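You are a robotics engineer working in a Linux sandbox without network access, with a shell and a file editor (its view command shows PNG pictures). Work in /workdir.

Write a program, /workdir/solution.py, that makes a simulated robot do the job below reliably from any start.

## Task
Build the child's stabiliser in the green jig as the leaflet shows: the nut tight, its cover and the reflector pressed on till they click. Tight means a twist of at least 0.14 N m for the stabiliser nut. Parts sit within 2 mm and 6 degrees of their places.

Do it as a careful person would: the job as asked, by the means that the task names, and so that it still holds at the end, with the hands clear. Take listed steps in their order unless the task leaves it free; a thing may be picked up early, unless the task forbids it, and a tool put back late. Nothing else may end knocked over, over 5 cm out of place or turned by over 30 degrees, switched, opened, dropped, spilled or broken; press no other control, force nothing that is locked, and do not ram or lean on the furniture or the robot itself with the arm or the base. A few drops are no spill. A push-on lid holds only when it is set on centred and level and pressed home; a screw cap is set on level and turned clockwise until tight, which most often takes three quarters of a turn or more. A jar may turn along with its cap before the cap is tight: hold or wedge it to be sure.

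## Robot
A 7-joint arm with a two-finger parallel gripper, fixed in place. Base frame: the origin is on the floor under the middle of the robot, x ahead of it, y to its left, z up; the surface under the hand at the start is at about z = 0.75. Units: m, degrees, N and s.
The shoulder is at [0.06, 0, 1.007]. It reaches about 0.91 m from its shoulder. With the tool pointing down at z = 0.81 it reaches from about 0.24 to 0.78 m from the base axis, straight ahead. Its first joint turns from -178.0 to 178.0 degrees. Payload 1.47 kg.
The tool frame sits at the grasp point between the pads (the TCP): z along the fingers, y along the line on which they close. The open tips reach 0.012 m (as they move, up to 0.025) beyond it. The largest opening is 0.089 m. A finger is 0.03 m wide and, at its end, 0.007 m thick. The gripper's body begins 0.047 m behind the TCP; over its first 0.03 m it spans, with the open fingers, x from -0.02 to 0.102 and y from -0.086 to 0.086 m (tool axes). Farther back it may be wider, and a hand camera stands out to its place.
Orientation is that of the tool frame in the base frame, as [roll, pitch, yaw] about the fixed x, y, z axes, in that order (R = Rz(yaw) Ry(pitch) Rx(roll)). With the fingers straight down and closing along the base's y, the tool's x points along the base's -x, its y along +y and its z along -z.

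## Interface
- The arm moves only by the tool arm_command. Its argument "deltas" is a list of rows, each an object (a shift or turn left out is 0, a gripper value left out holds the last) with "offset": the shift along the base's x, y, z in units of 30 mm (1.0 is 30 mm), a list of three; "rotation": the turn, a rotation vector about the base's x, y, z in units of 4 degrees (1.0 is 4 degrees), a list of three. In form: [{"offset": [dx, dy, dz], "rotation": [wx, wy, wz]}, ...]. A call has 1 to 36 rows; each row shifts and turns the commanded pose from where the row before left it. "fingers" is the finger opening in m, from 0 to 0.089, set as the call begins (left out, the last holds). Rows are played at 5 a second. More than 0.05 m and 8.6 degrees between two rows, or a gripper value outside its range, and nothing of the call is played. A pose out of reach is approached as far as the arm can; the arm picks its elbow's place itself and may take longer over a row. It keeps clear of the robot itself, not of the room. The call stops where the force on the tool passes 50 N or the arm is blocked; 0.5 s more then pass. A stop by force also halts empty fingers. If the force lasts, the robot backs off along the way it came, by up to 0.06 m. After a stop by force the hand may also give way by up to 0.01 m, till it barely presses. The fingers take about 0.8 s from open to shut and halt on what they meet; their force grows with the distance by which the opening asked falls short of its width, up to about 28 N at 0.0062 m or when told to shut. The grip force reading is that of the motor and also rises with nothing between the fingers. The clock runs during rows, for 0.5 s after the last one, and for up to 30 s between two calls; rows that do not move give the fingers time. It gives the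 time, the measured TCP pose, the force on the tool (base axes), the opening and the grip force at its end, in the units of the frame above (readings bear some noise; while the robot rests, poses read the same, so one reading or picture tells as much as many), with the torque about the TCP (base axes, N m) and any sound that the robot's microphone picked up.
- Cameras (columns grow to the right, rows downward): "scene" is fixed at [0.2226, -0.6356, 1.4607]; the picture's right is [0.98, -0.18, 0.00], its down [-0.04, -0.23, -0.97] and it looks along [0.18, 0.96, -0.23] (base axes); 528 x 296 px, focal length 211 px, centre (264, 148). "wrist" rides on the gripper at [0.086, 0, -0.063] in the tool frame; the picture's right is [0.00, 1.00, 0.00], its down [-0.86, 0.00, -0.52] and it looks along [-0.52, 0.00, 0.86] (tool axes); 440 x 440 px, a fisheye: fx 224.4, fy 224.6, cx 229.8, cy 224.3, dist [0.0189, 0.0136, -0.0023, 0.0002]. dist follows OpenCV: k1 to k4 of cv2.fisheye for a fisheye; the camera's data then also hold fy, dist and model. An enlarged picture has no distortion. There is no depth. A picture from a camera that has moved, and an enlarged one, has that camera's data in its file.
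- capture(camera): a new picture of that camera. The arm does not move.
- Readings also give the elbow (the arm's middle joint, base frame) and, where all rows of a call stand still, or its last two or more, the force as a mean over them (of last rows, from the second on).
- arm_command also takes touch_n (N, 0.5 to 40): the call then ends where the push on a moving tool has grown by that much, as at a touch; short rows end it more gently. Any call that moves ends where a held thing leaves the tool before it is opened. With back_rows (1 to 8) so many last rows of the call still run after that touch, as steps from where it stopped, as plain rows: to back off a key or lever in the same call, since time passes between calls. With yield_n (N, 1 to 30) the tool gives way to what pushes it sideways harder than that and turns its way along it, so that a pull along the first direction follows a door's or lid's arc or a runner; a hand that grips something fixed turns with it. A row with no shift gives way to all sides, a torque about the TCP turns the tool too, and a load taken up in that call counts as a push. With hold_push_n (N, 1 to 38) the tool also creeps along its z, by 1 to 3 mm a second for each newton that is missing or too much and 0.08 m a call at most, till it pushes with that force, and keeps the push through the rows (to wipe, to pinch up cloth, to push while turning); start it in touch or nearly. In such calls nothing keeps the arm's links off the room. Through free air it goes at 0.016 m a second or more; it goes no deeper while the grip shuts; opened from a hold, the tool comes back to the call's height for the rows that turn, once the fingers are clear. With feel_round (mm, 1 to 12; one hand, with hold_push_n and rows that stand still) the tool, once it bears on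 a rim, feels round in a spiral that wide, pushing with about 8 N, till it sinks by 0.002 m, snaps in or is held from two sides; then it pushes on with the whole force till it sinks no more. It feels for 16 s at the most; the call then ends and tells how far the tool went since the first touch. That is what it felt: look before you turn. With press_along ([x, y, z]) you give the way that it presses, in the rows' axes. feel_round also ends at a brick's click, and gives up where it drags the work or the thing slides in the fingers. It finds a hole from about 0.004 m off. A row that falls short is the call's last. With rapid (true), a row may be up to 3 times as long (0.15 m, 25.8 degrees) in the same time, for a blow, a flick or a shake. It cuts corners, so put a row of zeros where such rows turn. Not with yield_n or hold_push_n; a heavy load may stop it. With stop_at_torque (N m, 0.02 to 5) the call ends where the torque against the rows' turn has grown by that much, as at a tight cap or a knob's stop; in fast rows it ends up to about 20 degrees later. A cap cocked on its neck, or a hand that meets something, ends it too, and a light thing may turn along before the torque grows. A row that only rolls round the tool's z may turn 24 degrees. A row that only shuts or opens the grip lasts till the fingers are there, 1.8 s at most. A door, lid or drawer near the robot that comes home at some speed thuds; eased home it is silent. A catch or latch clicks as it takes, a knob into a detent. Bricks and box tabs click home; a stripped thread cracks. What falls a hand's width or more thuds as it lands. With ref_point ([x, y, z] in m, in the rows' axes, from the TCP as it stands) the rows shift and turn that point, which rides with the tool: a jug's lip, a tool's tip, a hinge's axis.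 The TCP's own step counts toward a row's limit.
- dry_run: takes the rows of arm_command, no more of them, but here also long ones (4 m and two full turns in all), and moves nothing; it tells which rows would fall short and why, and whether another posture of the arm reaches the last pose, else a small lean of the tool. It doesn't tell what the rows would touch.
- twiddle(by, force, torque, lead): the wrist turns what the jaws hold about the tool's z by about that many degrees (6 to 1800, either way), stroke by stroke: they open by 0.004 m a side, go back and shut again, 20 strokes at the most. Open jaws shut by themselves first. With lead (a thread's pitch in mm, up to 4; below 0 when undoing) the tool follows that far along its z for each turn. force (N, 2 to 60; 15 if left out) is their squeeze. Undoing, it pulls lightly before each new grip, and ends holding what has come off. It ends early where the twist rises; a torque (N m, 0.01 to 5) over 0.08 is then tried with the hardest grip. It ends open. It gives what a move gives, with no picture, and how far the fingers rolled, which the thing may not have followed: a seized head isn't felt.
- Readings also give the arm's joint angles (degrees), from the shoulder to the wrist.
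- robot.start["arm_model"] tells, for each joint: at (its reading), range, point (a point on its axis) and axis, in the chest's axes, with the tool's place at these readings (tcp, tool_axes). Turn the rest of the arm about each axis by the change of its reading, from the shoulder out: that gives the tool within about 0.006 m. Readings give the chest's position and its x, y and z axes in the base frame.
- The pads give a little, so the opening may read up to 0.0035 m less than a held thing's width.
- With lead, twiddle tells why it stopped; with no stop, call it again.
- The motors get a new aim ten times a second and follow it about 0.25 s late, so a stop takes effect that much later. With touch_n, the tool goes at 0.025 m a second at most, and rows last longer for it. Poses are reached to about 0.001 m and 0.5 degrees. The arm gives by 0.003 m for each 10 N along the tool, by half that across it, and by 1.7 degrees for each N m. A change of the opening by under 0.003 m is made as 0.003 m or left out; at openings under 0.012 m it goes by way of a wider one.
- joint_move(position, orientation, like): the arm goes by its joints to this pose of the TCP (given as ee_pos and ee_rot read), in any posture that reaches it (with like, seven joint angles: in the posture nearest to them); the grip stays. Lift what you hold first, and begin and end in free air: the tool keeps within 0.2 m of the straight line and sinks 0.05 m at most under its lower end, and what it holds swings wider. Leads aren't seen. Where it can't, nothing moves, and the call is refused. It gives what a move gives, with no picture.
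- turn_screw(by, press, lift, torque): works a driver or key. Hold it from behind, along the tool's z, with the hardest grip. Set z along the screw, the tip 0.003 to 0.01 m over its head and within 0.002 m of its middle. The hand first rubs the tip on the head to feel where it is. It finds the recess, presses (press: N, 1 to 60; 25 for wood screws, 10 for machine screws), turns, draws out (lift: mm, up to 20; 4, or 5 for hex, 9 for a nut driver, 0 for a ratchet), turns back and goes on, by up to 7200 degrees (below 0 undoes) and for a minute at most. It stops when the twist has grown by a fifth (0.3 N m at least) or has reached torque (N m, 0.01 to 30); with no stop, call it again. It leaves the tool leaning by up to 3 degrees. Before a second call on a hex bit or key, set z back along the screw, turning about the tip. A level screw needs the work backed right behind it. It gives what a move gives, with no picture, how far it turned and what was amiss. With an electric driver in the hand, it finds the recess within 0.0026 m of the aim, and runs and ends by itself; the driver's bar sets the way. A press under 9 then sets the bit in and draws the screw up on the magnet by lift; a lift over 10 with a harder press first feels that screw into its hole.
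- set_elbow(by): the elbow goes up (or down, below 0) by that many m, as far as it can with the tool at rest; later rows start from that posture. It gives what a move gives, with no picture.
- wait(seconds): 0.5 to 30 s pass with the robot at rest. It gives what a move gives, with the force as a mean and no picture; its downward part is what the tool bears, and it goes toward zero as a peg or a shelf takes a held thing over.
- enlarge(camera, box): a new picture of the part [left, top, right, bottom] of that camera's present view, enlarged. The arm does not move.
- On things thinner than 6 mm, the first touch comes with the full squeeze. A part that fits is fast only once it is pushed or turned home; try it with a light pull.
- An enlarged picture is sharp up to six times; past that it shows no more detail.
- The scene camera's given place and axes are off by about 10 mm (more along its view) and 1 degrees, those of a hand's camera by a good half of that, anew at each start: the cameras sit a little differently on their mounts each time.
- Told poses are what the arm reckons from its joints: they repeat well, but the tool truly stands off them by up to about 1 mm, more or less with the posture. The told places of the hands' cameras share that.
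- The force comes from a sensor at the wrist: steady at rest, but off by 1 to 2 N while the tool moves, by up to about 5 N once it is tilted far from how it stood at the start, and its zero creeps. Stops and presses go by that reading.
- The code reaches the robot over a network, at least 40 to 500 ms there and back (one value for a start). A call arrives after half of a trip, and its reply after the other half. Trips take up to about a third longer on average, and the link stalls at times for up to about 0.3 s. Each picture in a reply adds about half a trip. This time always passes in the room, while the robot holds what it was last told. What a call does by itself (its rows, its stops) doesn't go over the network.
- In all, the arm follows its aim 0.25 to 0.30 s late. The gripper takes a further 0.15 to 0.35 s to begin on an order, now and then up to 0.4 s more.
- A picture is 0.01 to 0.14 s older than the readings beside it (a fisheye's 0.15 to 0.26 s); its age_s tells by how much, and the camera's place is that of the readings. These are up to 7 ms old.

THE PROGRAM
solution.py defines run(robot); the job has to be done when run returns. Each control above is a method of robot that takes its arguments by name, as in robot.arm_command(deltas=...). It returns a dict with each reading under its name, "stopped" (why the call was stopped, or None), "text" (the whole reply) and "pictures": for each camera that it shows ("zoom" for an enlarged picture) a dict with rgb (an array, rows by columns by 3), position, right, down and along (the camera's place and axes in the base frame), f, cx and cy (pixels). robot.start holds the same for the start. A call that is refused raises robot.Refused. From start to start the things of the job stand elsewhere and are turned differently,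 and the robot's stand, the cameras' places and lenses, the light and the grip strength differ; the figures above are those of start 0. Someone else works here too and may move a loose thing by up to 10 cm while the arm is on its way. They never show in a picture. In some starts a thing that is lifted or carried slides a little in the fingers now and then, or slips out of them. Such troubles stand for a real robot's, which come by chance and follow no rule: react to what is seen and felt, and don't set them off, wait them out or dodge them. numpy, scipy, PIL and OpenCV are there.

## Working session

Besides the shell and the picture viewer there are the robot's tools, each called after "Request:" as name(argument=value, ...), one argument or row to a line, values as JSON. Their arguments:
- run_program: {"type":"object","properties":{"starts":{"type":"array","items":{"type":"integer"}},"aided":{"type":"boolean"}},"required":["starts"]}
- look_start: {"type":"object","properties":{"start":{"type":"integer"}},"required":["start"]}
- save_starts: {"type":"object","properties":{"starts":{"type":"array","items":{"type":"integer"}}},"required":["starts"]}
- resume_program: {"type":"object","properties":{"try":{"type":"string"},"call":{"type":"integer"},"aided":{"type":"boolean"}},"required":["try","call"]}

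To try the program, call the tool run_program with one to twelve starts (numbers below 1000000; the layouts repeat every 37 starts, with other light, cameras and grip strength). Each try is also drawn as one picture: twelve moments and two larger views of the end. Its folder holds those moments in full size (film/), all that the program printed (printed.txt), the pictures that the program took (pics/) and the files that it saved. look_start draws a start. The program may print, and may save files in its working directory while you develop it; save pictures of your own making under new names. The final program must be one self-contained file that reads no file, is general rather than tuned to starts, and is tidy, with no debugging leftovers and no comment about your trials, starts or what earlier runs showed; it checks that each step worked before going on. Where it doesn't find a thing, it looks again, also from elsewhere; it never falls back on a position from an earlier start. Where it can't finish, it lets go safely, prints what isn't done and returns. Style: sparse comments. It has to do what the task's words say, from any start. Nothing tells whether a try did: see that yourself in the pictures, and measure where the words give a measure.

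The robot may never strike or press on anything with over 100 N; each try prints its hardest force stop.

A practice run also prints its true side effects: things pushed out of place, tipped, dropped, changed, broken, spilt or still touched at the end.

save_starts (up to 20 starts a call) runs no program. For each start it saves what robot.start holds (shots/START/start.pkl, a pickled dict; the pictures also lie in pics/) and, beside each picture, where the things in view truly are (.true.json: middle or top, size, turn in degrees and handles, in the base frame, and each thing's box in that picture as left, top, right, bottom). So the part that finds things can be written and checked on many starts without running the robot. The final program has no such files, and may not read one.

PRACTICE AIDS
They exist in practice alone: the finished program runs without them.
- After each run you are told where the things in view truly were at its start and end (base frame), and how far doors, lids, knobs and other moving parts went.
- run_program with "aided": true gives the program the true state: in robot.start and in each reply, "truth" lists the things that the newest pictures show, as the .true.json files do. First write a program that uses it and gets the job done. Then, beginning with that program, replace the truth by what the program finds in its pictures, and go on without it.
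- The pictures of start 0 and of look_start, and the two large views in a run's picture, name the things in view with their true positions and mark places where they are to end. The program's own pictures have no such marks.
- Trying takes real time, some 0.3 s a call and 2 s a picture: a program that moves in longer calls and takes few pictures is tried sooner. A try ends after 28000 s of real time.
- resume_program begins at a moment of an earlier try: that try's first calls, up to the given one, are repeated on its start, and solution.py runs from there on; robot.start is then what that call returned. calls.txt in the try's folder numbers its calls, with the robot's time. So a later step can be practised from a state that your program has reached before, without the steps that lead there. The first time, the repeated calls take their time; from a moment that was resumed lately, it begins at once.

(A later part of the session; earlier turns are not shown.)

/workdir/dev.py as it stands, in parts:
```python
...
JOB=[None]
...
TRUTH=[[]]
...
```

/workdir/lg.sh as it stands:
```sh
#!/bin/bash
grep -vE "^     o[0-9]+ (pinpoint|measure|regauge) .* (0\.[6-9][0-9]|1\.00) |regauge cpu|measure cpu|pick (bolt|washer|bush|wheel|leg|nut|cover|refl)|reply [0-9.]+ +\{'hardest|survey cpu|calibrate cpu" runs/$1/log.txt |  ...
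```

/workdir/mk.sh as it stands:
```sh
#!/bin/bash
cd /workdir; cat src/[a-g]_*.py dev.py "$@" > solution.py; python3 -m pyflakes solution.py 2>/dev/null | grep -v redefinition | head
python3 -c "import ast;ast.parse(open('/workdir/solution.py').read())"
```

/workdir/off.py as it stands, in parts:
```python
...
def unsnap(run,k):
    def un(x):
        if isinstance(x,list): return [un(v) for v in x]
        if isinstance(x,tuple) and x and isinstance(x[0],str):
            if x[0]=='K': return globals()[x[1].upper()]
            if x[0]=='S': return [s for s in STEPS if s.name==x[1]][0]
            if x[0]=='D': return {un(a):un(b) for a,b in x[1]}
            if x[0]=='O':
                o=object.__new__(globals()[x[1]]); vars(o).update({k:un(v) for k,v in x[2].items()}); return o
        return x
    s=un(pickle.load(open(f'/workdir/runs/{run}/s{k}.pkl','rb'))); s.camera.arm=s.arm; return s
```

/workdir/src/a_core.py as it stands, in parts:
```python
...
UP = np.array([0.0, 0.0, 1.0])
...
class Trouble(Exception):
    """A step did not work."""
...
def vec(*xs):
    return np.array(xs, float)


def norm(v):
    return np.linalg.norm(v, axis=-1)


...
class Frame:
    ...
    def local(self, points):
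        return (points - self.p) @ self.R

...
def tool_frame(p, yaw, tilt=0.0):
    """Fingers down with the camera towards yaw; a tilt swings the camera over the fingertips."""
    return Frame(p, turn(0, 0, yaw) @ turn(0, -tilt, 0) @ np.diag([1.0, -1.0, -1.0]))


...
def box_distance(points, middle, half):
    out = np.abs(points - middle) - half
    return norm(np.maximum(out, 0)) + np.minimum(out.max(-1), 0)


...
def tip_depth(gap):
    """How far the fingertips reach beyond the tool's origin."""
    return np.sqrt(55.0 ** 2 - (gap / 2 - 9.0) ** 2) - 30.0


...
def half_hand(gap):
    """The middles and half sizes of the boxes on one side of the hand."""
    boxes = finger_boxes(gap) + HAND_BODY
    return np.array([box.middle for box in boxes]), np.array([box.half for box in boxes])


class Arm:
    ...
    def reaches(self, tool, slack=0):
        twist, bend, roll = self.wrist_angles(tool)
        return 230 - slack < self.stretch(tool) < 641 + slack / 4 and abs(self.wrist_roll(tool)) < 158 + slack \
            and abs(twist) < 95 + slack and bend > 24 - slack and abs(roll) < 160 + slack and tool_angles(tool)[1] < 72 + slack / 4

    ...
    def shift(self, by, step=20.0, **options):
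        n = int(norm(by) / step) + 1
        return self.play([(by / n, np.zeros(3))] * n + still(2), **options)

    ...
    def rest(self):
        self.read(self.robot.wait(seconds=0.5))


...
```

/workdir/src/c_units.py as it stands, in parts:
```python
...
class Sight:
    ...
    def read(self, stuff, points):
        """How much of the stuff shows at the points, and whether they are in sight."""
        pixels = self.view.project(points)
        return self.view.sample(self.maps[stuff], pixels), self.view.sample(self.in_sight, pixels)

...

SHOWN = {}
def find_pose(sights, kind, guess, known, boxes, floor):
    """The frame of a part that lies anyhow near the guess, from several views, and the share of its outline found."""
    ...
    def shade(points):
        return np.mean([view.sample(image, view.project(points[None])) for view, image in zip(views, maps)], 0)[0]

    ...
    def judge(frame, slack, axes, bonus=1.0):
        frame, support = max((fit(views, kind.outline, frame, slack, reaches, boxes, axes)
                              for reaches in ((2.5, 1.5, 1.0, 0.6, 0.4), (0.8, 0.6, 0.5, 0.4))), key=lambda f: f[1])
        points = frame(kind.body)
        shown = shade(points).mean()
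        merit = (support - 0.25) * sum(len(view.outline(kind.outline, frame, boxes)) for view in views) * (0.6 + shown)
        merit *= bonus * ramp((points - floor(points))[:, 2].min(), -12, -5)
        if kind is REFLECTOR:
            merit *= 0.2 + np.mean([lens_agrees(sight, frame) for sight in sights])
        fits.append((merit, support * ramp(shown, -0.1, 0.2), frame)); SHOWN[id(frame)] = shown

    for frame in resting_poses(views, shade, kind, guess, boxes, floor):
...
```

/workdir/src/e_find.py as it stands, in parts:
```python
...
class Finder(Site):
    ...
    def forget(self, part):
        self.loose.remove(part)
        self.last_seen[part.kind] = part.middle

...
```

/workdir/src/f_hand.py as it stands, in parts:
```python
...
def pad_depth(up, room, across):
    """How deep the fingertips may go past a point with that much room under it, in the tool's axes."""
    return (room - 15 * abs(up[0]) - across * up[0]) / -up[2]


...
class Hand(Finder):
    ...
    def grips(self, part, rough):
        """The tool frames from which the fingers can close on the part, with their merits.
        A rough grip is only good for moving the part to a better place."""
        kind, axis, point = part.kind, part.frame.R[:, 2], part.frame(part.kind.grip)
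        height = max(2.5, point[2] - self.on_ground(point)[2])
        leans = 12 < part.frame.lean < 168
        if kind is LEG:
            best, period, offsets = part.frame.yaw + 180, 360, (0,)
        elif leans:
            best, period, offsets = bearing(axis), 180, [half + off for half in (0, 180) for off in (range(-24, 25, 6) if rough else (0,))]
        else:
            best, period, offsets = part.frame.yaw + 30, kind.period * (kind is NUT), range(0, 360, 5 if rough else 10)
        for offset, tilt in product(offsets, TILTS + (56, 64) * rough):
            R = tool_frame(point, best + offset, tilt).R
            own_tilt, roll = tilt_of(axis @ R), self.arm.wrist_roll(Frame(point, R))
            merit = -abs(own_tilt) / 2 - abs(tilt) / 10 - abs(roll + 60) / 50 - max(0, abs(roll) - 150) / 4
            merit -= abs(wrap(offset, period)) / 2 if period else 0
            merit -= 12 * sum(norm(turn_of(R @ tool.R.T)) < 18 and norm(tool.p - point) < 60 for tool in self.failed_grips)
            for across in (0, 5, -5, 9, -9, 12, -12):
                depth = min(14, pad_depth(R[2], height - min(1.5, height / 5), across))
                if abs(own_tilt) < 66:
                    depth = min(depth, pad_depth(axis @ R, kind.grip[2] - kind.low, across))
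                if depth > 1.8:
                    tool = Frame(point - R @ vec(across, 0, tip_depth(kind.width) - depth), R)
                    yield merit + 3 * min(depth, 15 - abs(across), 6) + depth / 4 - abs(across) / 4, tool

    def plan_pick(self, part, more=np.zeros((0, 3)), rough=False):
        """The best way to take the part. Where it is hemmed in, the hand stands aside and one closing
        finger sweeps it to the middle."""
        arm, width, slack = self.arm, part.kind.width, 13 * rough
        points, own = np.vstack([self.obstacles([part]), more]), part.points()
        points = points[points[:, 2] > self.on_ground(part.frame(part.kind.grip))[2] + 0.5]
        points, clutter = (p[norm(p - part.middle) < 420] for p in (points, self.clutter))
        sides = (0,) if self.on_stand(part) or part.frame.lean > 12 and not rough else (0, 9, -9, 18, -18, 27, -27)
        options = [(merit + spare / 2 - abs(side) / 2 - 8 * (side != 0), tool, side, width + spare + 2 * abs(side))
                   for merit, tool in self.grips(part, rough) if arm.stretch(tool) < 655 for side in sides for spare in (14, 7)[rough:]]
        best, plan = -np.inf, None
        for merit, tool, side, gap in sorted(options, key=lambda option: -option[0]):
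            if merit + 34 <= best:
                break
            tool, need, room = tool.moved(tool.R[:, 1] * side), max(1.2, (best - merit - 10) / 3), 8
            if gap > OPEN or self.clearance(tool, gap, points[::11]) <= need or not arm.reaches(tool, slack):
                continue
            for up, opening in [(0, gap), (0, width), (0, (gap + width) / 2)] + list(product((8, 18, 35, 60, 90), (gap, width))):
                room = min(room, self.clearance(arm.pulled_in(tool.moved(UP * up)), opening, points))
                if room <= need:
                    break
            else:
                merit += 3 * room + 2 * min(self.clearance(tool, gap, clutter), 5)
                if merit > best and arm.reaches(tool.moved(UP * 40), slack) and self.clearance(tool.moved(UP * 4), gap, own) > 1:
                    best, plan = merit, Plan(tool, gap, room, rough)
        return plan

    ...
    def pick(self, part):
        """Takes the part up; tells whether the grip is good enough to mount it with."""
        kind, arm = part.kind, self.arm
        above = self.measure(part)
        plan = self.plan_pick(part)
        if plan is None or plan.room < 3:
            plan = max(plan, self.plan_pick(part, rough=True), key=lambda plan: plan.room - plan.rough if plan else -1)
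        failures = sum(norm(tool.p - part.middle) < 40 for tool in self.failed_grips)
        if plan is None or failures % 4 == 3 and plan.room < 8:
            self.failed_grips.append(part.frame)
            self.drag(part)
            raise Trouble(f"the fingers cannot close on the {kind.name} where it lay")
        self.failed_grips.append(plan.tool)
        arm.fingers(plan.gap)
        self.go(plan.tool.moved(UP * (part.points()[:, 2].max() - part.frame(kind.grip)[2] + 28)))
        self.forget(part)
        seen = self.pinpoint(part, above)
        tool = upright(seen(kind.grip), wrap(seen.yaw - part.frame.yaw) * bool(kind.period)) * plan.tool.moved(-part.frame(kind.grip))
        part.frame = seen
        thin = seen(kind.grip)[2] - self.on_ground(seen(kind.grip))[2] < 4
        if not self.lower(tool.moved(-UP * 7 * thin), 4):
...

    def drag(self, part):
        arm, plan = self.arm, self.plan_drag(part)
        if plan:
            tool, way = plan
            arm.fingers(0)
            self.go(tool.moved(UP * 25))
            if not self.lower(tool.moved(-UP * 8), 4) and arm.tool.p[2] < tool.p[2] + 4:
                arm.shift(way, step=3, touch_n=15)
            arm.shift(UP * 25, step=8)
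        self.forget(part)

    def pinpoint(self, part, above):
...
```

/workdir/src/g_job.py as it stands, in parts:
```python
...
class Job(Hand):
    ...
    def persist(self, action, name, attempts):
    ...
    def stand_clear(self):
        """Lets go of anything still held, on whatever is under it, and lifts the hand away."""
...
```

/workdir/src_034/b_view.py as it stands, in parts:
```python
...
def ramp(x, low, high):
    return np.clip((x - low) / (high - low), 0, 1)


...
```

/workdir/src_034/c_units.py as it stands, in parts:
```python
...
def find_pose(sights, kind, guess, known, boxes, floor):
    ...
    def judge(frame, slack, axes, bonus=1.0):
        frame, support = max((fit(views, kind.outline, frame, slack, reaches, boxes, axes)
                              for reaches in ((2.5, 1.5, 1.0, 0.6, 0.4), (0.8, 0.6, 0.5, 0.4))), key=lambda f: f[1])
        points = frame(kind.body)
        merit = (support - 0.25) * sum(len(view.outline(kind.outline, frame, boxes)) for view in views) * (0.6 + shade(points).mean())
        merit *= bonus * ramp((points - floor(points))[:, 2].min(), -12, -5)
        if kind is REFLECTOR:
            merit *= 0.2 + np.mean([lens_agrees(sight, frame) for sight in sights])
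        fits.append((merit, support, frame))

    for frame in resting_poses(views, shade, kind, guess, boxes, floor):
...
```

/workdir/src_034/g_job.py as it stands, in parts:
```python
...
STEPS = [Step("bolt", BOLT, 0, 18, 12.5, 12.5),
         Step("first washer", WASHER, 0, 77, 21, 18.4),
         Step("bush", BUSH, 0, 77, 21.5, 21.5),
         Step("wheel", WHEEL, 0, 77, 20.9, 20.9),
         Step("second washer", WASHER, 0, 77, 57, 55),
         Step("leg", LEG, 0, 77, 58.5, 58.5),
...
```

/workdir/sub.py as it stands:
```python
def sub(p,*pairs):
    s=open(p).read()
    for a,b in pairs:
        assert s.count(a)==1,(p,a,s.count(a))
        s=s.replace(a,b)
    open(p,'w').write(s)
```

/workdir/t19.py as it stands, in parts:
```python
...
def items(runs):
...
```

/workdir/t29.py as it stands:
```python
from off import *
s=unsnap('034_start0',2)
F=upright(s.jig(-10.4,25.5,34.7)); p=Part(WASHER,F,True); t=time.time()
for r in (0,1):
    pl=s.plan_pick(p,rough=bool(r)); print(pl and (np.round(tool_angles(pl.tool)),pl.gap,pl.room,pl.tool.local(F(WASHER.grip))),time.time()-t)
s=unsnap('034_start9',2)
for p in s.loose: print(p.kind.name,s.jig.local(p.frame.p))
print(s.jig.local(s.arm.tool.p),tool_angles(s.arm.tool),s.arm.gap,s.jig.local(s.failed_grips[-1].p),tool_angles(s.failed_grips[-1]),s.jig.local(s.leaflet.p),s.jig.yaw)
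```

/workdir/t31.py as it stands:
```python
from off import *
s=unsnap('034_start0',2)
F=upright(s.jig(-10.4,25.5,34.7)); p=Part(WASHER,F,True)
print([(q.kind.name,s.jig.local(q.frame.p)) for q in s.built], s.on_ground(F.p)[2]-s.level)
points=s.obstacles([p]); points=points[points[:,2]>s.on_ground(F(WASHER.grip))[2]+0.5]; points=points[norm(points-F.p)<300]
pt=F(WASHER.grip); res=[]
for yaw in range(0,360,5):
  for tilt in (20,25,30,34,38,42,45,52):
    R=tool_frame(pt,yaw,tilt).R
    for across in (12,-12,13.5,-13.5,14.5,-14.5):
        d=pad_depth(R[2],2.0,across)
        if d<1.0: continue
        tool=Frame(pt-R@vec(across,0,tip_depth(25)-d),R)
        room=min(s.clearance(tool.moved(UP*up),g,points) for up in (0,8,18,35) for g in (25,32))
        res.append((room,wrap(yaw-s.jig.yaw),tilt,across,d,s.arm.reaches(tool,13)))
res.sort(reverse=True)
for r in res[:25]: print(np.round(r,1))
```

```bash
cd /workdir && cat >> t31.py <<'E'
for yaw,tilt,across in ((110,38,-14.5),(110,30,-14.5),(110,20,-14.5),(290,30,-14.5),(290,20,-14.5),(290,10,-14.5)):
    R=tool_frame(pt,yaw+s.jig.yaw,tilt).R; d=pad_depth(R[2],2.0,across)
    tool=Frame(pt-R@vec(across,0,tip_depth(25)-d),R)
    for g in (25,32):
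        m,h=half_hand(g); L=tool.local(points); L[:,1]=abs(L[:,1]); D=box_distance(L[:,None],m,h); i,j=np.unravel_index(D.argmin(),D.shape)
        q=s.jig.local(points[i]); print(yaw,tilt,g,round(D.min(),1),'box',j,'r %.1f z %.1f'%(norm(q[:2]),q[2]),L[i],s.arm.reaches(tool,13))
E
python3 t31.py | tail -12
```

```text
110 38 25 1.0 box 0 r 44.4 z 42.3 [-2.82 21.33 25.42] False
110 38 32 0.1 box 0 r 44.5 z 42.3 [-3.75 23.3  24.69] False
110 30 25 -0.5 box 0 r 44.4 z 42.3 [-1.62 19.3  24.44] True
110 30 32 -0.9 box 0 r 43.7 z 42.3 [-2.89 22.67 23.7 ] True
110 20 25 -2.3 box 0 r 44.4 z 42.3 [-0.63 17.21 22.59] True
110 20 32 -2.7 box 0 r 44.4 z 42.3 [-2.56 21.33 21.88] True
290 30 25 -1.4 box 0 r 14.4 z 49.5 [ 9.93 13.93 22.75] True
290 30 32 1.0 box 0 r 14.3 z 49.5 [12.69 15.   24.33] True
290 20 25 -2.5 box 0 r 14.3 z 49.5 [12.53 15.   19.67] True
290 20 32 0.7 box 0 r 14.3 z 49.5 [15.67 15.33 20.8 ] True
290 10 25 -2.5 box 0 r 14.3 z 44.7 [10.72 15.   19.75] True
290 10 32 0.7 box 0 r 14.3 z 44.7 [14.01 15.34 20.33] True
```

```bash
cd /workdir && python3 - <<'E'
from sub import sub
sub('src/f_hand.py',
("TILTS + (56, 64) * rough","TILTS + (34, 41, 48, 56, 64) * rough"),
("for across in (0, 5, -5, 9, -9, 12, -12):","for across in (0, 5, -5, 9, -9, 12, -12) + (14, -14) * rough:"),
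("if depth > 1.8:","if depth > 1.8 - 0.3 * rough:"),
("for spare in (14, 7)[rough:]]","for spare in ((7, 4) if rough else (14, 7))]"),
("max(1.2, (best - merit - 10) / 3), 8","max(-0.5 if rough else 1.2, (best - merit - 10) / 3), 8"),
("""        if plan is None or failures % 4 == 3 and plan.room < 8:
            self.failed_grips.append(part.frame)
            self.drag(part)
            raise Trouble(f"the fingers cannot close on the {kind.name} where it lay")
""","""        if plan is None or plan.room < (8 if failures % 4 == 3 else 1.2):
            if self.drag(part) or plan is None:
                self.failed_grips.append(part.frame)
                self.forget(part)
                raise Trouble(f"the fingers cannot close on the {kind.name} where it lay")
"""),
("""            arm.shift(UP * 25, step=8)
        self.forget(part)
""","""            arm.shift(UP * 25, step=8)
        return plan is not None
"""),
("    def drag(self, part):\n",'    def drag(self, part):\n        """Tells whether there was a way to draw the part into the open."""\n'))
E
python3 t29.py; grep -n "" runs/034_start0/log.txt | sed -n '/insert second washer/,$p' | cut -c1-170 | head -60; head -5 runs/034_start0/calls.txt; cat gen.py
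```

```text
None 2.6345200538635254
(array([65.,  0.]), 29, np.float64(-0.20237036924989127), array([ 5.  , -0.  , 22.89])) 5.519665002822876
nut [-218.42  164.45    0.16]
cover [-133.5  -78.5    0. ]
reflector [406.5  59.5   0. ]
[-229.63   98.93   95.93] (np.float64(30.774118070969905), np.float64(15.000021816641112)) 24.0 [-219.2   169.42   28.98] (np.float64(54.08555799201923), np.float64(10.0)) [64.7  67.23  0.  ] -44.81735140300849
90:[318s] insert second washer
91:     o043 regauge washer 0.51 [ 1.   0.2 91.8] lean 0 moved [ 0.1 -0.1  0. ]
92:     o044 regauge washer 0.83 [ 2.9  0.1 92.5] lean 0 moved [ 0.3 -0.1 -0.3]
93:  regauge cpu 0.5 true-est [-3.   2.3  2.3] tilt 1 est 0 gap 23.6
94:     o045 regauge washer 0.87 [-0.2  0.6 80. ] lean 0 moved [-0.3 -0.  -0. ]
95:  regauge cpu 0.1 true-est [-3.2  2.7  2.8] tilt 1 est 0 gap 23.6
96:      push 4 foot [-0.2  0.4 74.7] F [ 0.4 -0.3  0.5] gap 23.6
97:      reply 353.5  {'the tool went since the first touch': [0.0018, -0.0021, -0.0008]} 
98:      push feel foot [ 2.8  1.8 74.1] F [-0.5  0.2  7.5] gap 23.6
99:      push 4 foot [ 3.1  1.  63.9] F [0.6 0.  0.4] gap 11.5
100:  TROUBLE in insert the washer is not in the fingers s1
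101:     o046 find_on_axis washer 0.26 [-0.3  1.1 57.6] lean 0 moved [0.4 0.  0.1]
102:     o047 check_assembly washer 0.47 [ 3.  -0.7 58.3] lean 28 moved [-0.8  0.7  0.4]
103:[372s] seek washer
104:     o048 LOCATE washer guess [-15.8 -30.8  42.3] 0.42 [-9.1 -4.9 81.8] true-est [ 20.   22.4 -45.7] tilt 180 est 87
105:     o049 LOCATE washer guess [-17.9  34.7  42.3] 0.67 [-10.8  25.4  35.6] true-est [-0.1 -0.3  0.5] tilt 180 est 1
106:[416s] pick washer
107:     o050 measure washer 0.88 [-10.4  25.5  34.2] lean 1 moved [-0.2  0.1  0.1]
108:  measure cpu 0.2 true-est [-0.4 -0.1  0.6] tilt 180 est 1
109:  plan_pick cpu 3.8 washer None
110:  plan_pick cpu 6.4 washer None
111:[428s] drag washer
112:  plan_drag cpu 2.9 None
113:  TROUBLE in pick the fingers cannot close on the washer where it lay s2
114:     o051 find_on_axis washer 0.25 [ 0.4 -0.4 57.6] lean 0 moved [-0.1  0.1  0.2]
115:     o052 check_assembly washer 0.35 [ 1.   4.1 60.1] lean 25 moved [ 0.1 -0.7 -0.1]
116:[452s] seek washer
117:     o053 LOCATE washer guess [-4.8 25.  42.3] 0.65 [-10.9  25.4  35.7] true-est [-0.  -0.4  0.4] tilt 180 est 6
118:[470s] pick washer
119:     o054 measure washer 0.87 [-11.2  25.8  34.3] lean 6 moved [ 0.1 -0.   0.2]
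120:  measure cpu 0.2 true-est [-0.2 -0.7  0.6] tilt 180 est 6
121:  plan_pick cpu 3.7 washer None
122:  plan_pick cpu 6.4 washer None
123:[482s] drag washer
124:  plan_drag cpu 1.8 None
125:  TROUBLE in pick the fingers cannot close on the washer where it lay s3
126:     o055 find_on_axis washer 0.25 [-0.3  0.6 56.6] lean 0 moved [-0.2  0.3 -0. ]
127:     o056 check_assembly washer 0.35 [ 2.1 -0.8 57.5] lean 13 moved [-0.9  0.1  1.5]
128:[505s] seek washer
129:     o057 LOCATE washer guess [-2.8 29.8 42.3] 0.63 [-11.2  25.5  35.4] true-est [ 0.1 -0.6  0.6] tilt 180 est 6
130:[520s] pick washer
131:     o058 measure washer 0.79 [-11.3  25.9  34.1] lean 6 moved [ 0.  -0.4  0.2]
132:  measure cpu 0.2 true-est [-0.2 -0.9  0.8] tilt 180 est 6
133:  plan_pick cpu 4.2 washer None
134:  plan_pick cpu 7.1 washer None
135:[548s] drag washer
136:  plan_drag cpu 1.9 None
137:  TROUBLE in pick the fingers cannot close on the washer where it lay s4
138:     o059 find_on_axis washer 0.27 [ 0.2  0.1 58.5] lean 0 moved [ 0.1  0.2 -0.7]
139:     o060 check_assembly washer 0.49 [ 2.5  0.7 58.1] lean 31 moved [0.1 0.4 0.9]
140:[574s] seek washer
141:      POSTURE False [  7. -27.  42. 145.  14.  28.  13.] [-26.  30.  47.]
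142:     o061 LOCATE washer guess [-8.2 33.8 42.3] 0.72 [-10.8  25.5  35.8] true-est [-0.2 -0.3  0.3] tilt 180 est 6
143:[590s] pick washer
144:     o062 measure washer 0.86 [-10.4  25.6  34.5] lean 6 moved [0.  0.  0.1]
145:  measure cpu 0.2 true-est [-0.4 -0.1  0.3] tilt 180 est 6
146:  plan_pick cpu 3.7 washer None
147:  plan_pick cpu 6.5 washer None
148:[601s] drag washer
149:  plan_drag cpu 3.0 None
1 1.4 s arm_command
2 4.5 s joint_move
3 5.6 s wait
4 5.7 s capture
5 8.4 s joint_move

def run(robot):
    job=Job(robot); JOB[0]=job; arm=job.arm
    job.persist(job.find_way_about,"x",3)
    rng=np.random.default_rng(int(abs(job.jig.p[:2]).sum())+1)
    k=int(rng.choice([0,1,3,4,5,5]))
    try:
        for _ in range(k):
            job.placed,job.clicks=None,arm.clicks
            job.persist(job.mount,job.todo[0].name,2); job.todo.pop(0)
    except Lost: return
    n=0
    order=[p for p in job.loose]; rng.shuffle(order)
    for part in order:
        kind=part.kind
        try:
            job.free_hand()
            if part not in job.loose: continue
            job.pick(part)
            step=[s for s in STEPS if s.kind is kind][-1]
            goal=job.tool_for(job.plan_seat(step).moved(UP*(step.entry-step.stop+15))) if kind is not REFLECTOR or k>5 else job.tool_for(job.plan_seat(step).moved(UP*40))
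            way=job.route(goal,job.load()); j=int(rng.integers(0,len(way)))
            if j: arm.follow(way[:j])
            arm.shift(UP*rng.uniform(1,35))
            up=arm.aim.p[2]-way[max(j-1,0)].p[2]
            rest=[p.moved(UP*max(up,0)) for p in way[j:j+3]]; a=arm.aim
            at=(arm.tool*job.grip)(kind.middle)
            log('  DROP',kind.name,job.jig.local(at).round())
            arm.play([(q.p-p.p,turn_of(q.R@p.R.T)) for p,q in zip([a]+rest,rest)]+still(3),fingers=(arm.gap+7)/1000)
            job.release(); arm.rest(); arm.shift(UP*40); arm.fingers(OPEN)
            wide=job.look_from(at*(1,1,0)+UP*job.level,330,upright((0,0,0),rng.uniform(0,360))(70,0,0),175)
            others=[p.middle for p in job.loose+job.built if p.kind is kind]+[vec(*c) for c in DONE]
            t=[x for x in TRUTH[0] if NAMES.get(x['name'])==kind.name and all(norm(vec(*x['centre'])*1e3-o)>7 for o in others)]
            if not t or wide is None: log('  not seen'); continue
            x=min(t,key=lambda x:norm(vec(*x['centre'])*1e3-at)); c=vec(*x['centre'])*1e3
            spot=wide.eye.p+(c-wide.eye.p)*(job.level+8-wide.eye.p[2])/(c[2]-wide.eye.p[2])+np.r_[rng.normal(0,kind.size/5,2),0]
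            spot=job.on_ground(spot); job.looks+=1
            asides=[upright((0,0,0),job.jig.yaw+120*i+50*job.looks)(70,0,0) for i in range(3)]
            views=[v for v in (job.look_from(spot+UP*10,150+1.5*kind.size,a,kind.size*1.2+30) for a in asides) if v]
            t=[y for y in TRUTH[0] if y['name']==x['name'] and norm(vec(*y['centre'])*1e3-c)<15]
            x=t[0] if t else x
            n+=1; pickle.dump(dict(views=[dump(v) for v in views],wide=dump(wide),kind=kind.name,guess=spot,truth=x,job=_plain(job)),open(f'd{n:02d}.pkl','wb'))
            log('  LIES',kind.name,job.jig.local(c).round(),'tilt',x['tilt'],'elbow',arm.reply['elbow'])
            lo,hi=x['foot_top_z']; DONE.append(c)
            fake=Kind(kind.name,kind.stuffs,None,0,0,(0,0,0),0,[(min(kind.size,60),0,(hi-lo)*1e3)])
            job.loose.append(Part(fake,upright((c[0],c[1],lo*1e3))))
        except (Trouble,Lost) as e:
            log('  skip',kind.name,e); arm.rest()
            if job.held and not job.holds(): job.release()
    job.stand_clear()
DONE=[]
_pl=_plain
def _plain(x):
    if isinstance(x,Kind) and x.from_above is None: return ('F',x.name,x.drums)
    return _pl(x)
```

```bash
cd /workdir && cat > resume_t.py <<'E'

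def _un(x):
    if isinstance(x,list): return [_un(v) for v in x]
    if isinstance(x,tuple) and x and isinstance(x[0],str):
        if x[0]=='K': return globals()[x[1].upper()]
        if x[0]=='S': return [s for s in STEPS if s.name==x[1]][0]
        if x[0]=='D': return {_un(a):_un(b) for a,b in x[1]}
        if x[0]=='O':
            o=object.__new__(globals()[x[1]]); vars(o).update({k:_un(v) for k,v in x[2].items()}); return o
    return x
def run(robot):
    job=_un(pickle.loads(bytes.fromhex(SNAP))); job.camera.arm=job.arm; job.arm.robot=robot; JOB[0]=job
    en=robot.enlarge
    def enlarge(**k):
        r=en(**k); TRUTH[0]=r.get('truth') or []; return r
    robot.enlarge=enlarge
    job.arm.rest(); job.arm.aim=job.arm.tool
    try:
        first=True
        for _ in range(NSTEPS):
            if not job.todo: break
            if not first: job.placed,job.clicks,job.vain_searches=None,job.arm.clicks,0
            first=False
            job.persist(job.mount,job.todo[0].name,NATT); job.todo.pop(0)
        print('ok')
    except Lost as e: print('lost',e)
    job.stand_clear()
E
cat > rs.sh <<'E'
#!/bin/bash
# rs.sh RUN k nsteps natt [extra]: builds a solution that goes on from snapshot k; prints the call to resume at
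cd /workdir; python3 - "$@" <<'P'
import sys,pickle
run,k,n,a=sys.argv[1:5]
b=open(f'runs/{run}/s{k}.pkl','rb').read()
open('resume.py','w').write(f"\nSNAP='{b.hex()}'\nNSTEPS={n};NATT={a}\n"+open('resume_t.py').read())
import re
log=open(f'runs/{run}/log.txt').read().split('\n')
i=[j for j,l in enumerate(log) if l.endswith(f' s{k}')][0]
t=[l for l in log[:i] if l.startswith('[')][-1]; print(t,log[i]); t=float(t[1:t.index('s')])
C=open(f'runs/{run}/calls.txt').read().split('\n')
print([c for c in C if c and t-3<float(c.split()[1])<t+45])
P
./mk.sh resume.py "${@:5}"
E
chmod +x rs.sh; ./rs.sh 034_start0 2 1 7; cat ev.out
```

```text
[428s] drag washer   TROUBLE in pick the fingers cannot close on the washer where it lay s2
['191 427.6 s arm_command', '192 427.7 s enlarge', '193 442.0 s wait', '194 443.4 s arm_command', '195 446.6 s arm_command', '196 446.7 s enlarge', '197 449.5 s arm_command', '198 449.6 s enlarge', '199 452.4 s arm_command', '200 452.5 s enlarge', '201 455.8 s arm_command', '202 458.2 s arm_command', '203 458.3 s enlarge', '204 461.0 s arm_command', '205 461.1 s enlarge', '206 466.0 s arm_command', '207 466.1 s enlarge', '208 469.5 s arm_command', '209 469.6 s enlarge']
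```

Request:
resume_program(
  try="034_start0",
  call=193,
  aided=true,
)

```text
start 0: the program ran to its end; ended at 1613 s after 426 calls; force stops 0; side effects: none; picture: runs/035_start0/film.png
truly, at the start (base frame, m): stabiliser axle bolt middle [0.354, 0.504, 0.782], turned -68.0 degrees; brass wheel bush middle [0.424, 0.278, 0.767], turned -174.0 degrees; pink stabiliser wheel middle [0.371, 0.655, 0.766], turned -114.0 degrees; white stabiliser leg middle [0.699, 0.15, 0.79], turned -46.0 degrees; stabiliser nut middle [0.267, 0.482, 0.754], turned 152.0 degrees; black nut cover middle [0.393, 0.458, 0.759], turned -144.0 degrees; round orange reflector middle [0.473, 0.3, 0.765], turned 63.0 degrees; stabiliser leaflet middle [0.625, 0.425, 0.883], turned -44.0 degrees
truly, at the end (base frame, m): stabiliser axle bolt middle [0.46, 0.346, 0.794], turned -45.0 degrees; brass wheel bush middle [0.459, 0.346, 0.788], turned -153.0 degrees; pink stabiliser wheel middle [0.459, 0.346, 0.788], turned -99.0 degrees; stabiliser washer middle [0.47, 0.372, 0.786], turned -19.0 degrees; white stabiliser leg middle [0.699, 0.15, 0.79], turned -46.0 degrees; stabiliser washer middle [0.64, 0.072, 0.771], turned -44.0 degrees; black nut cover middle [0.393, 0.458, 0.759], turned -144.0 degrees; round orange reflector middle [0.359, 0.397, 0.757], turned 93.0 degrees; stabiliser leaflet middle [0.625, 0.425, 0.883], turned -44.0 degrees; washer peg board middle [0.608, 0.104, 0.762], turned -44.0 degrees; leg rest middle [0.695, 0.154, 0.778], turned -46.0 degrees; reflector rest middle [0.778, 0.184, 0.756], turned -45.0 degrees
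second washer: the fingers cannot close on the washer where it lay
second washer: the fingers cannot close on the washer where it lay
second washer: the fingers cannot close on the washer where it lay
second washer: the fingers cannot close on the washer where it lay
second washer: the fingers cannot close on the washer where it lay
second washer: the fingers cannot close on the washer where it lay
second washer: the fingers cannot close on the washer where it lay
lost second washer: too many attempts
```

```bash
cd /workdir && ./lg.sh 035_start0 170 | head -60; cat ev.out
```

```text
 o001 find_on_axis washer 0.24 [0.3 -0.4 57.6] lean 0 moved [-0. 0.1 -0.1]
 o002 check_assembly washer 0.28 [1.4 3.2 59.2] lean 23 moved [-0. -0.3 -0.2]
[453s] seek washer
 o003 LOCATE washer guess [-4.6 24.8 35.1] 0.50 [-10.5 24.9 36.5] true-est [0. 0.2 -0.4] tilt 180 est 0
 o004 LOCATE washer guess [-18.6 -33.9 35.1] 0.00
 POSTURE False [19. -35. 43. 149. 22. 31. 8.] [-27. 32. 49.]
 POSTURE False [-1. 40. 74. 102. -46. 41. 9.] [19. 32. -34.]
 plan_pick cpu 1.9 washer None
 plan_pick cpu 2.3 washer angles [65. 0.] gap 29 room -0.4 ROUGH pad [5. -0. 22.9]
[581s] drag washer
 plan_drag cpu 5.7 None
 TROUBLE in pick the fingers cannot close on the washer where it lay s1
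 o006 find_on_axis washer 0.27 [-0.1 -0.1 58.8] lean 0 moved [-0. 0.1 -0.7]
 o007 check_assembly washer 0.38 [-2.4 2.4 59.] lean 32 moved [-0.4 0. 0.]
[603s] seek washer
 o008 LOCATE washer guess [-5.1 32.8 35.1] 0.58 [-10.9 25.1 36.2] true-est [0.2 -0.2 -0.1] tilt 180 est 0
 POSTURE False [-16. 46. 76. 100. -47. 72. 15.] [0. 58. -15.]
 POSTURE False [-20. 43. 89. 92. -42. 88. -16.] [0. 74. -45.]
 POSTURE True [-88. 61. 123. 150. -58. 51. 19.] [25. 33. -46.]
 o009 LOCATE washer guess [4.5 -37.2 35.1] 0.00
 plan_pick cpu 1.6 washer None
 plan_pick cpu 2.0 washer angles [65. 0.] gap 29 room -0.3 ROUGH pad [5. -0. 22.9]
[734s] drag washer
 plan_drag cpu 4.3 None
 TROUBLE in pick the fingers cannot close on the washer where it lay s2
 o011 find_on_axis washer 0.22 [0.2 -0.4 57.3] lean 0 moved [-0.2 0.1 0.1]
 o012 check_assembly washer 0.31 [1.5 1.3 59.3] lean 21 moved [0.6 -0.8 0.]
[754s] seek washer
 o013 LOCATE washer guess [4.8 -33.9 35.1] 0.00
 POSTURE False [-16. -29. 77. 150. 3. 25. 64.] [-51. 37. 112.]
 POSTURE False [-50. -22. 108. 132. -15. 27. 77.] [-50. 37. 108.]
 o014 LOCATE washer guess [-14.9 30.4 35.1] 0.46 [-10.8 25.5 35.6] true-est [-0.1 -0.3 0.5] tilt 180 est 6
 POSTURE False [-80. -52. 122. 82. 15. 78. 109.] [-24. 80. 135.]
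 o015 LOCATE washer guess [-14.2 -25.5 35.1] 0.00 [-11. 3.1 79.7] true-est [15.8 15.4 -43.6] tilt 180 est 46
 POSTURE False [-52. -30. 110. 123. -2. 49. 97.] [-35. 57. 126.]
 o016 LOCATE washer guess [17.5 -17. 35.1] 0.00
 POSTURE False [-54. -20. 104. 140. -19. 23. 83.] [-56. 34. 117.]
 o017 LOCATE washer guess [78. -18.1 8.] 0.00
 plan_pick cpu 1.4 washer None
 plan_pick cpu 2.0 washer angles [65. 0.] gap 29 room -0.2 ROUGH pad [5. 0. 22.9]
[917s] drag washer
 plan_drag cpu 10.7 None
 TROUBLE in pick the fingers cannot close on the washer where it lay s3
 o019 find_on_axis washer 0.27 [0.4 -0.2 58.4] lean 0 moved [0.1 0. -0.9]
 o020 check_assembly washer 0.27 [2.3 2.1 59.] lean 14 moved [-0.1 0.1 0.]
[945s] seek washer
 o021 LOCATE washer guess [-3.1 26.8 35.1] 0.52 [-11. 25.6 36.1] true-est [-0. -0.6 -0.1] tilt 180 est 0
 o022 LOCATE washer guess [-2.1 -27.3 35.1] 0.00 [-9.5 2.6 79.5] true-est [15. 16.8 -43.4] tilt 180 est 44
 plan_pick cpu 1.9 washer None
 plan_pick cpu 2.1 washer angles [65. 0.] gap 29 room -0.2 ROUGH pad [5. -0. 22.9]
[1082s] drag washer
 plan_drag cpu 4.1 None
 TROUBLE in pick the fingers cannot close on the washer where it lay s4
 POSTURE False [-27. -26. 85. 137. -2. 32. 67.] [-45. 42. 104.]
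 o024 find_on_axis washer 0.26 [0.3 0.5 57.4] lean 0 moved [-0.1 -0.2 -0.8]
 o025 check_assembly washer 0.40 [2.6 1.1 58.2] lean 26 moved [0.3 -0.6 0.8]
[1102s] seek washer
 POSTURE False [-65. -38. 120. 108. 3. 53. 92.] [-35. 60. 122.]
 o026 LOCATE washer guess [-7.4 23.4 35.1] 0.60 [-11. 25.8 35.6] true-est [-0.2 -0.7 0.5] tilt 180 est 6
 o027 LOCATE washer guess [4.6 -31.6 35.1] 0.00 [-1.9 -9. 77.6] true-est [17.9 30.4 -41.5] tilt 180 est 84
033_39_04 leg err 4.1 dl 0 sup 0.58 true 90 est 90 [231. -17.  17.]
033_48_02 nut err 25.2 dl 81 sup 0.19 true 0 est 81 [-111.  -39.    4.]
033_51_01 reflector err 2.6 dl 20 sup 0.20 true 135 est 155 [26.  1. 46.]
033_48_06 wheel err 6.8 dl 176 sup 0.39 true 180 est 4 [-75.  -8.  16.]
033_54_06 wheel err 6.5 dl 177 sup 0.38 true 180 est 3 [-247.    0.   13.]
bush 3 / 3 sup [0.71 0.79 0.81] cpu 9.5 shown [0.7  0.71 0.75]
cover 9 / 9 sup [0.15 0.23 0.29 0.35 0.36 0.38] cpu 36.0 shown [-0.02  0.01  0.06  0.08]
leg 11 / 12 sup [0.52 0.58 0.58 0.6  0.6  0.61] cpu 35.4 shown [0.39 0.52 0.56 0.56]
nut 8 / 9 sup [0. 0. 0. 0. 0. 0.] cpu 23.0 shown [-0.18 -0.15 -0.14 -0.14]
reflector 9 / 10 sup [0.52 0.65 0.65 0.65 0.68 0.73] cpu 33.7 shown [0.15 0.29 0.3  0.34]
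washer 19 / 19 sup [0.   0.   0.   0.55 0.58 0.61] cpu 21.1 shown [-0.46 -0.39 -0.26  0.15]
wheel 4 / 6 sup [0.36 0.42 0.42 0.5 ] cpu 45.5 shown [0.15 0.17 0.23 0.29]
```

```bash
cd /workdir && python3 - <<'E'
from sub import sub
sub('src/c_units.py',
("SHOWN = {}\n",""),
("        fits.append((merit, support * ramp(shown, -0.1, 0.2), frame)); SHOWN[id(frame)] = shown\n","        fits.append((merit, support, frame))\n"),
("        shown = shade(points).mean()\n",""),
("(0.6 + shown)","(0.6 + shade(points).mean())"))
sub('src/f_hand.py',("plan.room - plan.rough if plan else -1)","plan.room - plan.rough if plan else -9)"))
E
diff src_034/c_units.py src/c_units.py | tail -30; ./rs.sh 034_start0 2 1 5 >/dev/null
```

```text
---
>     return np.vstack([head, circles(eye, (4.0, 65, 90), (4.85, 64.1, 0)), flanks(4.9, 42, 62, eye)])
13c9,12
<     return np.vstack([ring(12.4, 2.4, 64), ring(5.55, 2.5, 40)])
---
>     """The chamfers can be told from the rims only from the side."""
>     if eye[2] > 0.93 * norm(eye):
>         return circles(eye, (12.4, 2.3, 90), (5.5, 2.3, 90))
>     return circles(eye, (12.0, 2.5, 90), (12.47, 1.9, 30), (12.47, 0.35, 0), (5.72, 2.5, 90), (5.33, 2.1, 150), (5.33, 0.35, 180))
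17c16
<     return np.vstack([ring(5.3, 33.4), far_side(ring(7.5, 33.5), eye), flanks(7.5, 8, 32, eye)])
---
>     return np.vstack([circles(eye, (5.28, 33.4, 135), (5.86, 34, 90), (7.1, 34, 90), (7.55, 33.5, 45), (7.55, 0.45, 0)), flanks(7.5, 8, 32, eye)])
26c25
<     return np.vstack([hexagon(16.9, 8.4), ring(5.3, 8.4, 32)])
---
>     return np.vstack([hexagon(16.9, 8.4), facing(hexagon(16.9, 0), eye), ring(5.3, 8.4, 32)])
30c29
<     return np.vstack([far_side(ring(12.0, 15.25, 64), eye), near_side(ring(12.8, 0.5, 64), eye), flanks(12.85, 1, 13, eye)])
---
>     return np.vstack([circles(eye, (11.95, 15.2, 180), (12.75, 0.4, 0)), flanks(12.85, 1, 13, eye)])
34c33
<     return np.vstack([ring(10.65, 13.5, 64), near_side(ring(11.4, 5.3), eye)])
---
>     return circles(eye, (8.92, 15, 90), (10.62, 12.1, 32), (11.5, 11.65, 0), (11.5, 5.05, 0))
100a100,103
> # Between hub and rim the wheel is sunk.
> RECESS, RECESS_FLOOR = 44.0, 13.8
> WHEEL.body = np.vstack([WHEEL.body[norm(WHEEL.body[:, :2]) > RECESS], drum(15, RECESS_FLOOR, 33), ring(RECESS, 21, 120)[:, :3],
>                         *(ring(r, RECESS_FLOOR, int(r))[:, :3] for r in (22, 30, 38))])
```

Request:
resume_program(
  try="034_start0",
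  call=193,
  aided=true,
)

```text
start 0: the program ran to its end; ended at 766 s after 120 calls; force stops 0; side effects: none; picture: runs/036_start0/film.png
truly, at the start (base frame, m): stabiliser axle bolt middle [0.354, 0.504, 0.782], turned -68.0 degrees; brass wheel bush middle [0.424, 0.278, 0.767], turned -174.0 degrees; pink stabiliser wheel middle [0.371, 0.655, 0.766], turned -114.0 degrees; white stabiliser leg middle [0.699, 0.15, 0.79], turned -46.0 degrees; stabiliser nut middle [0.267, 0.482, 0.754], turned 152.0 degrees; black nut cover middle [0.393, 0.458, 0.759], turned -144.0 degrees; round orange reflector middle [0.473, 0.3, 0.765], turned 63.0 degrees; stabiliser leaflet middle [0.625, 0.425, 0.883], turned -44.0 degrees
truly, at the end (base frame, m): stabiliser axle bolt middle [0.415, 0.374, 0.763], turned 120.0 degrees; brass wheel bush middle [0.413, 0.379, 0.761], turned -151.0 degrees; pink stabiliser wheel middle [0.391, 0.388, 0.781], turned -90.0 degrees; stabiliser washer middle [0.398, 0.416, 0.772], turned -23.0 degrees; white stabiliser leg middle [0.699, 0.15, 0.79], turned -46.0 degrees; stabiliser nut middle [0.267, 0.482, 0.754], turned 152.0 degrees; black nut cover middle [0.39, 0.468, 0.759], turned -145.0 degrees; stabiliser leaflet middle [0.625, 0.425, 0.883], turned -44.0 degrees; washer peg board middle [0.608, 0.104, 0.762], turned -44.0 degrees; leg rest middle [0.695, 0.154, 0.778], turned -46.0 degrees; reflector rest middle [0.778, 0.184, 0.756], turned -45.0 degrees
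second washer: the move ended early
second washer: the fingers met something beside the washer
second washer: the fingers met something beside the washer
second washer: the fingers met something beside the washer
second washer: the fingers met something beside the washer
lost second washer: too many attempts
```

```bash
cd /workdir && ./lg.sh 036_start0 190 | head -40
```

```text
 o001 find_on_axis washer 0.24 [0.3 -0.4 57.7] lean 0 moved [-0.1 0.1 0.1]
 o002 check_assembly washer 0.32 [0.9 2.3 57.2] lean 23 moved [-0.8 -0.2 1.6]
[454s] seek washer
 o003 LOCATE washer guess [-4.7 24.8 35.1] 0.63 [-10.9 25.4 36.2] true-est [-0.1 -0.3 -0.1] tilt 180 est 0
 plan_pick cpu 2.2 washer None
 plan_pick cpu 2.7 washer angles [65. 0.] gap 29 room -0.2 ROUGH pad [5. -0. 22.9]
[504s] drag washer
 plan_drag cpu 5.5 None
 push 4 tip [-8.9 21.2 34.6] F [0.9 -0.9 1.1] gap 29.2
[531s] put_down
 plan_rest cpu 0.1 [-198. 19. 0.] lean 0 tool [140. -0.]
 reply 535.2 stopped in row 8: the held thing left the tool; the commanded pose is now the measured one {} 
 TROUBLE in put_down the move ended early s1
[538s] seek washer
 POSTURE False [7. 40. 54. 105. -39. 56. -29.] [0. 47. -54.]
 POSTURE False [-68. 30. 98. 149. -11. 20. -51.] [56. 31. -109.]
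 o008 LOCATE washer guess [-18.9 8.4 35.1] 0.38 [-38.4 -6.1 51.3] true-est [-4.3 -13.4 -33.2] tilt 124 est 82
 POSTURE False [-16. 60. 66. 77. -25. 82. -104.] [24. 82. -134.]
 POSTURE False [-78. 34. 98. 148. -13. 26. -58.] [52. 37. -113.]
 o009 LOCATE washer guess [-8.2 -28.8 35.1] 0.34 [-21.9 -9.9 63.6] true-est [-39.4 60. -41.5] tilt 163 est 76
 POSTURE False [-5. 64. 66. 67. -31. 97. -123.] [15. 93. -151.]
 POSTURE False [-19. 44. 74. 108. -47. 66. -113.] [0. 51. -144.]
 o010 LOCATE washer guess [-90. 7.9 0.] 0.66 [-92.3 5.2 22.2] true-est [-0. -0.3 -0.2] tilt 163 est 18
 plan_pick cpu 0.0 washer angles [117. -20.] gap 39 room 7.3 pad [-0. -0. 20.9]
 push 4 tip [-93. 5.4 41.9] F [1.1 0. 0.7] gap 38.9
 TROUBLE in pick the fingers met something beside the washer s2
[648s] seek washer
 POSTURE False [-75. 38. 116. 137. -14. 43. -47.] [37. 51. -91.]
 o014 LOCATE washer guess [-94.2 11.9 0.] 0.67 [-92.7 5.7 22.2] true-est [-0.1 -0. -0.1] tilt 163 est 21
 plan_pick cpu 0.0 washer angles [-73. 20.] gap 39 room 8.0 pad [-0. -0. 20.5]
 push 4 tip [-91.8 5.7 41.] F [1.2 -0.5 0.5] gap 39.2
 TROUBLE in pick the fingers met something beside the washer s3
[684s] seek washer
 o018 LOCATE washer guess [-88.7 8.4 0.] 0.68 [-92.9 5.9 21.6] true-est [-0.1 -0.3 0.5] tilt 163 est 20
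 plan_pick cpu 0.0 washer angles [114. -20.] gap 39 room 7.5 pad [-0. 0. 20.4]
 push 4 tip [-91.9 5.9 41.8] F [1.1 -0.5 0.8] gap 38.9
 TROUBLE in pick the fingers met something beside the washer s4
[719s] seek washer
 o022 LOCATE washer guess [-92.9 12. 0.] 0.70 [-93.3 6. 22.1] true-est [0.1 -0.7 -0.] tilt 163 est 21
 plan_pick cpu 0.0 washer angles [-55. 30.] gap 39 room 8.0 pad [-12. 0. 20.8]
```

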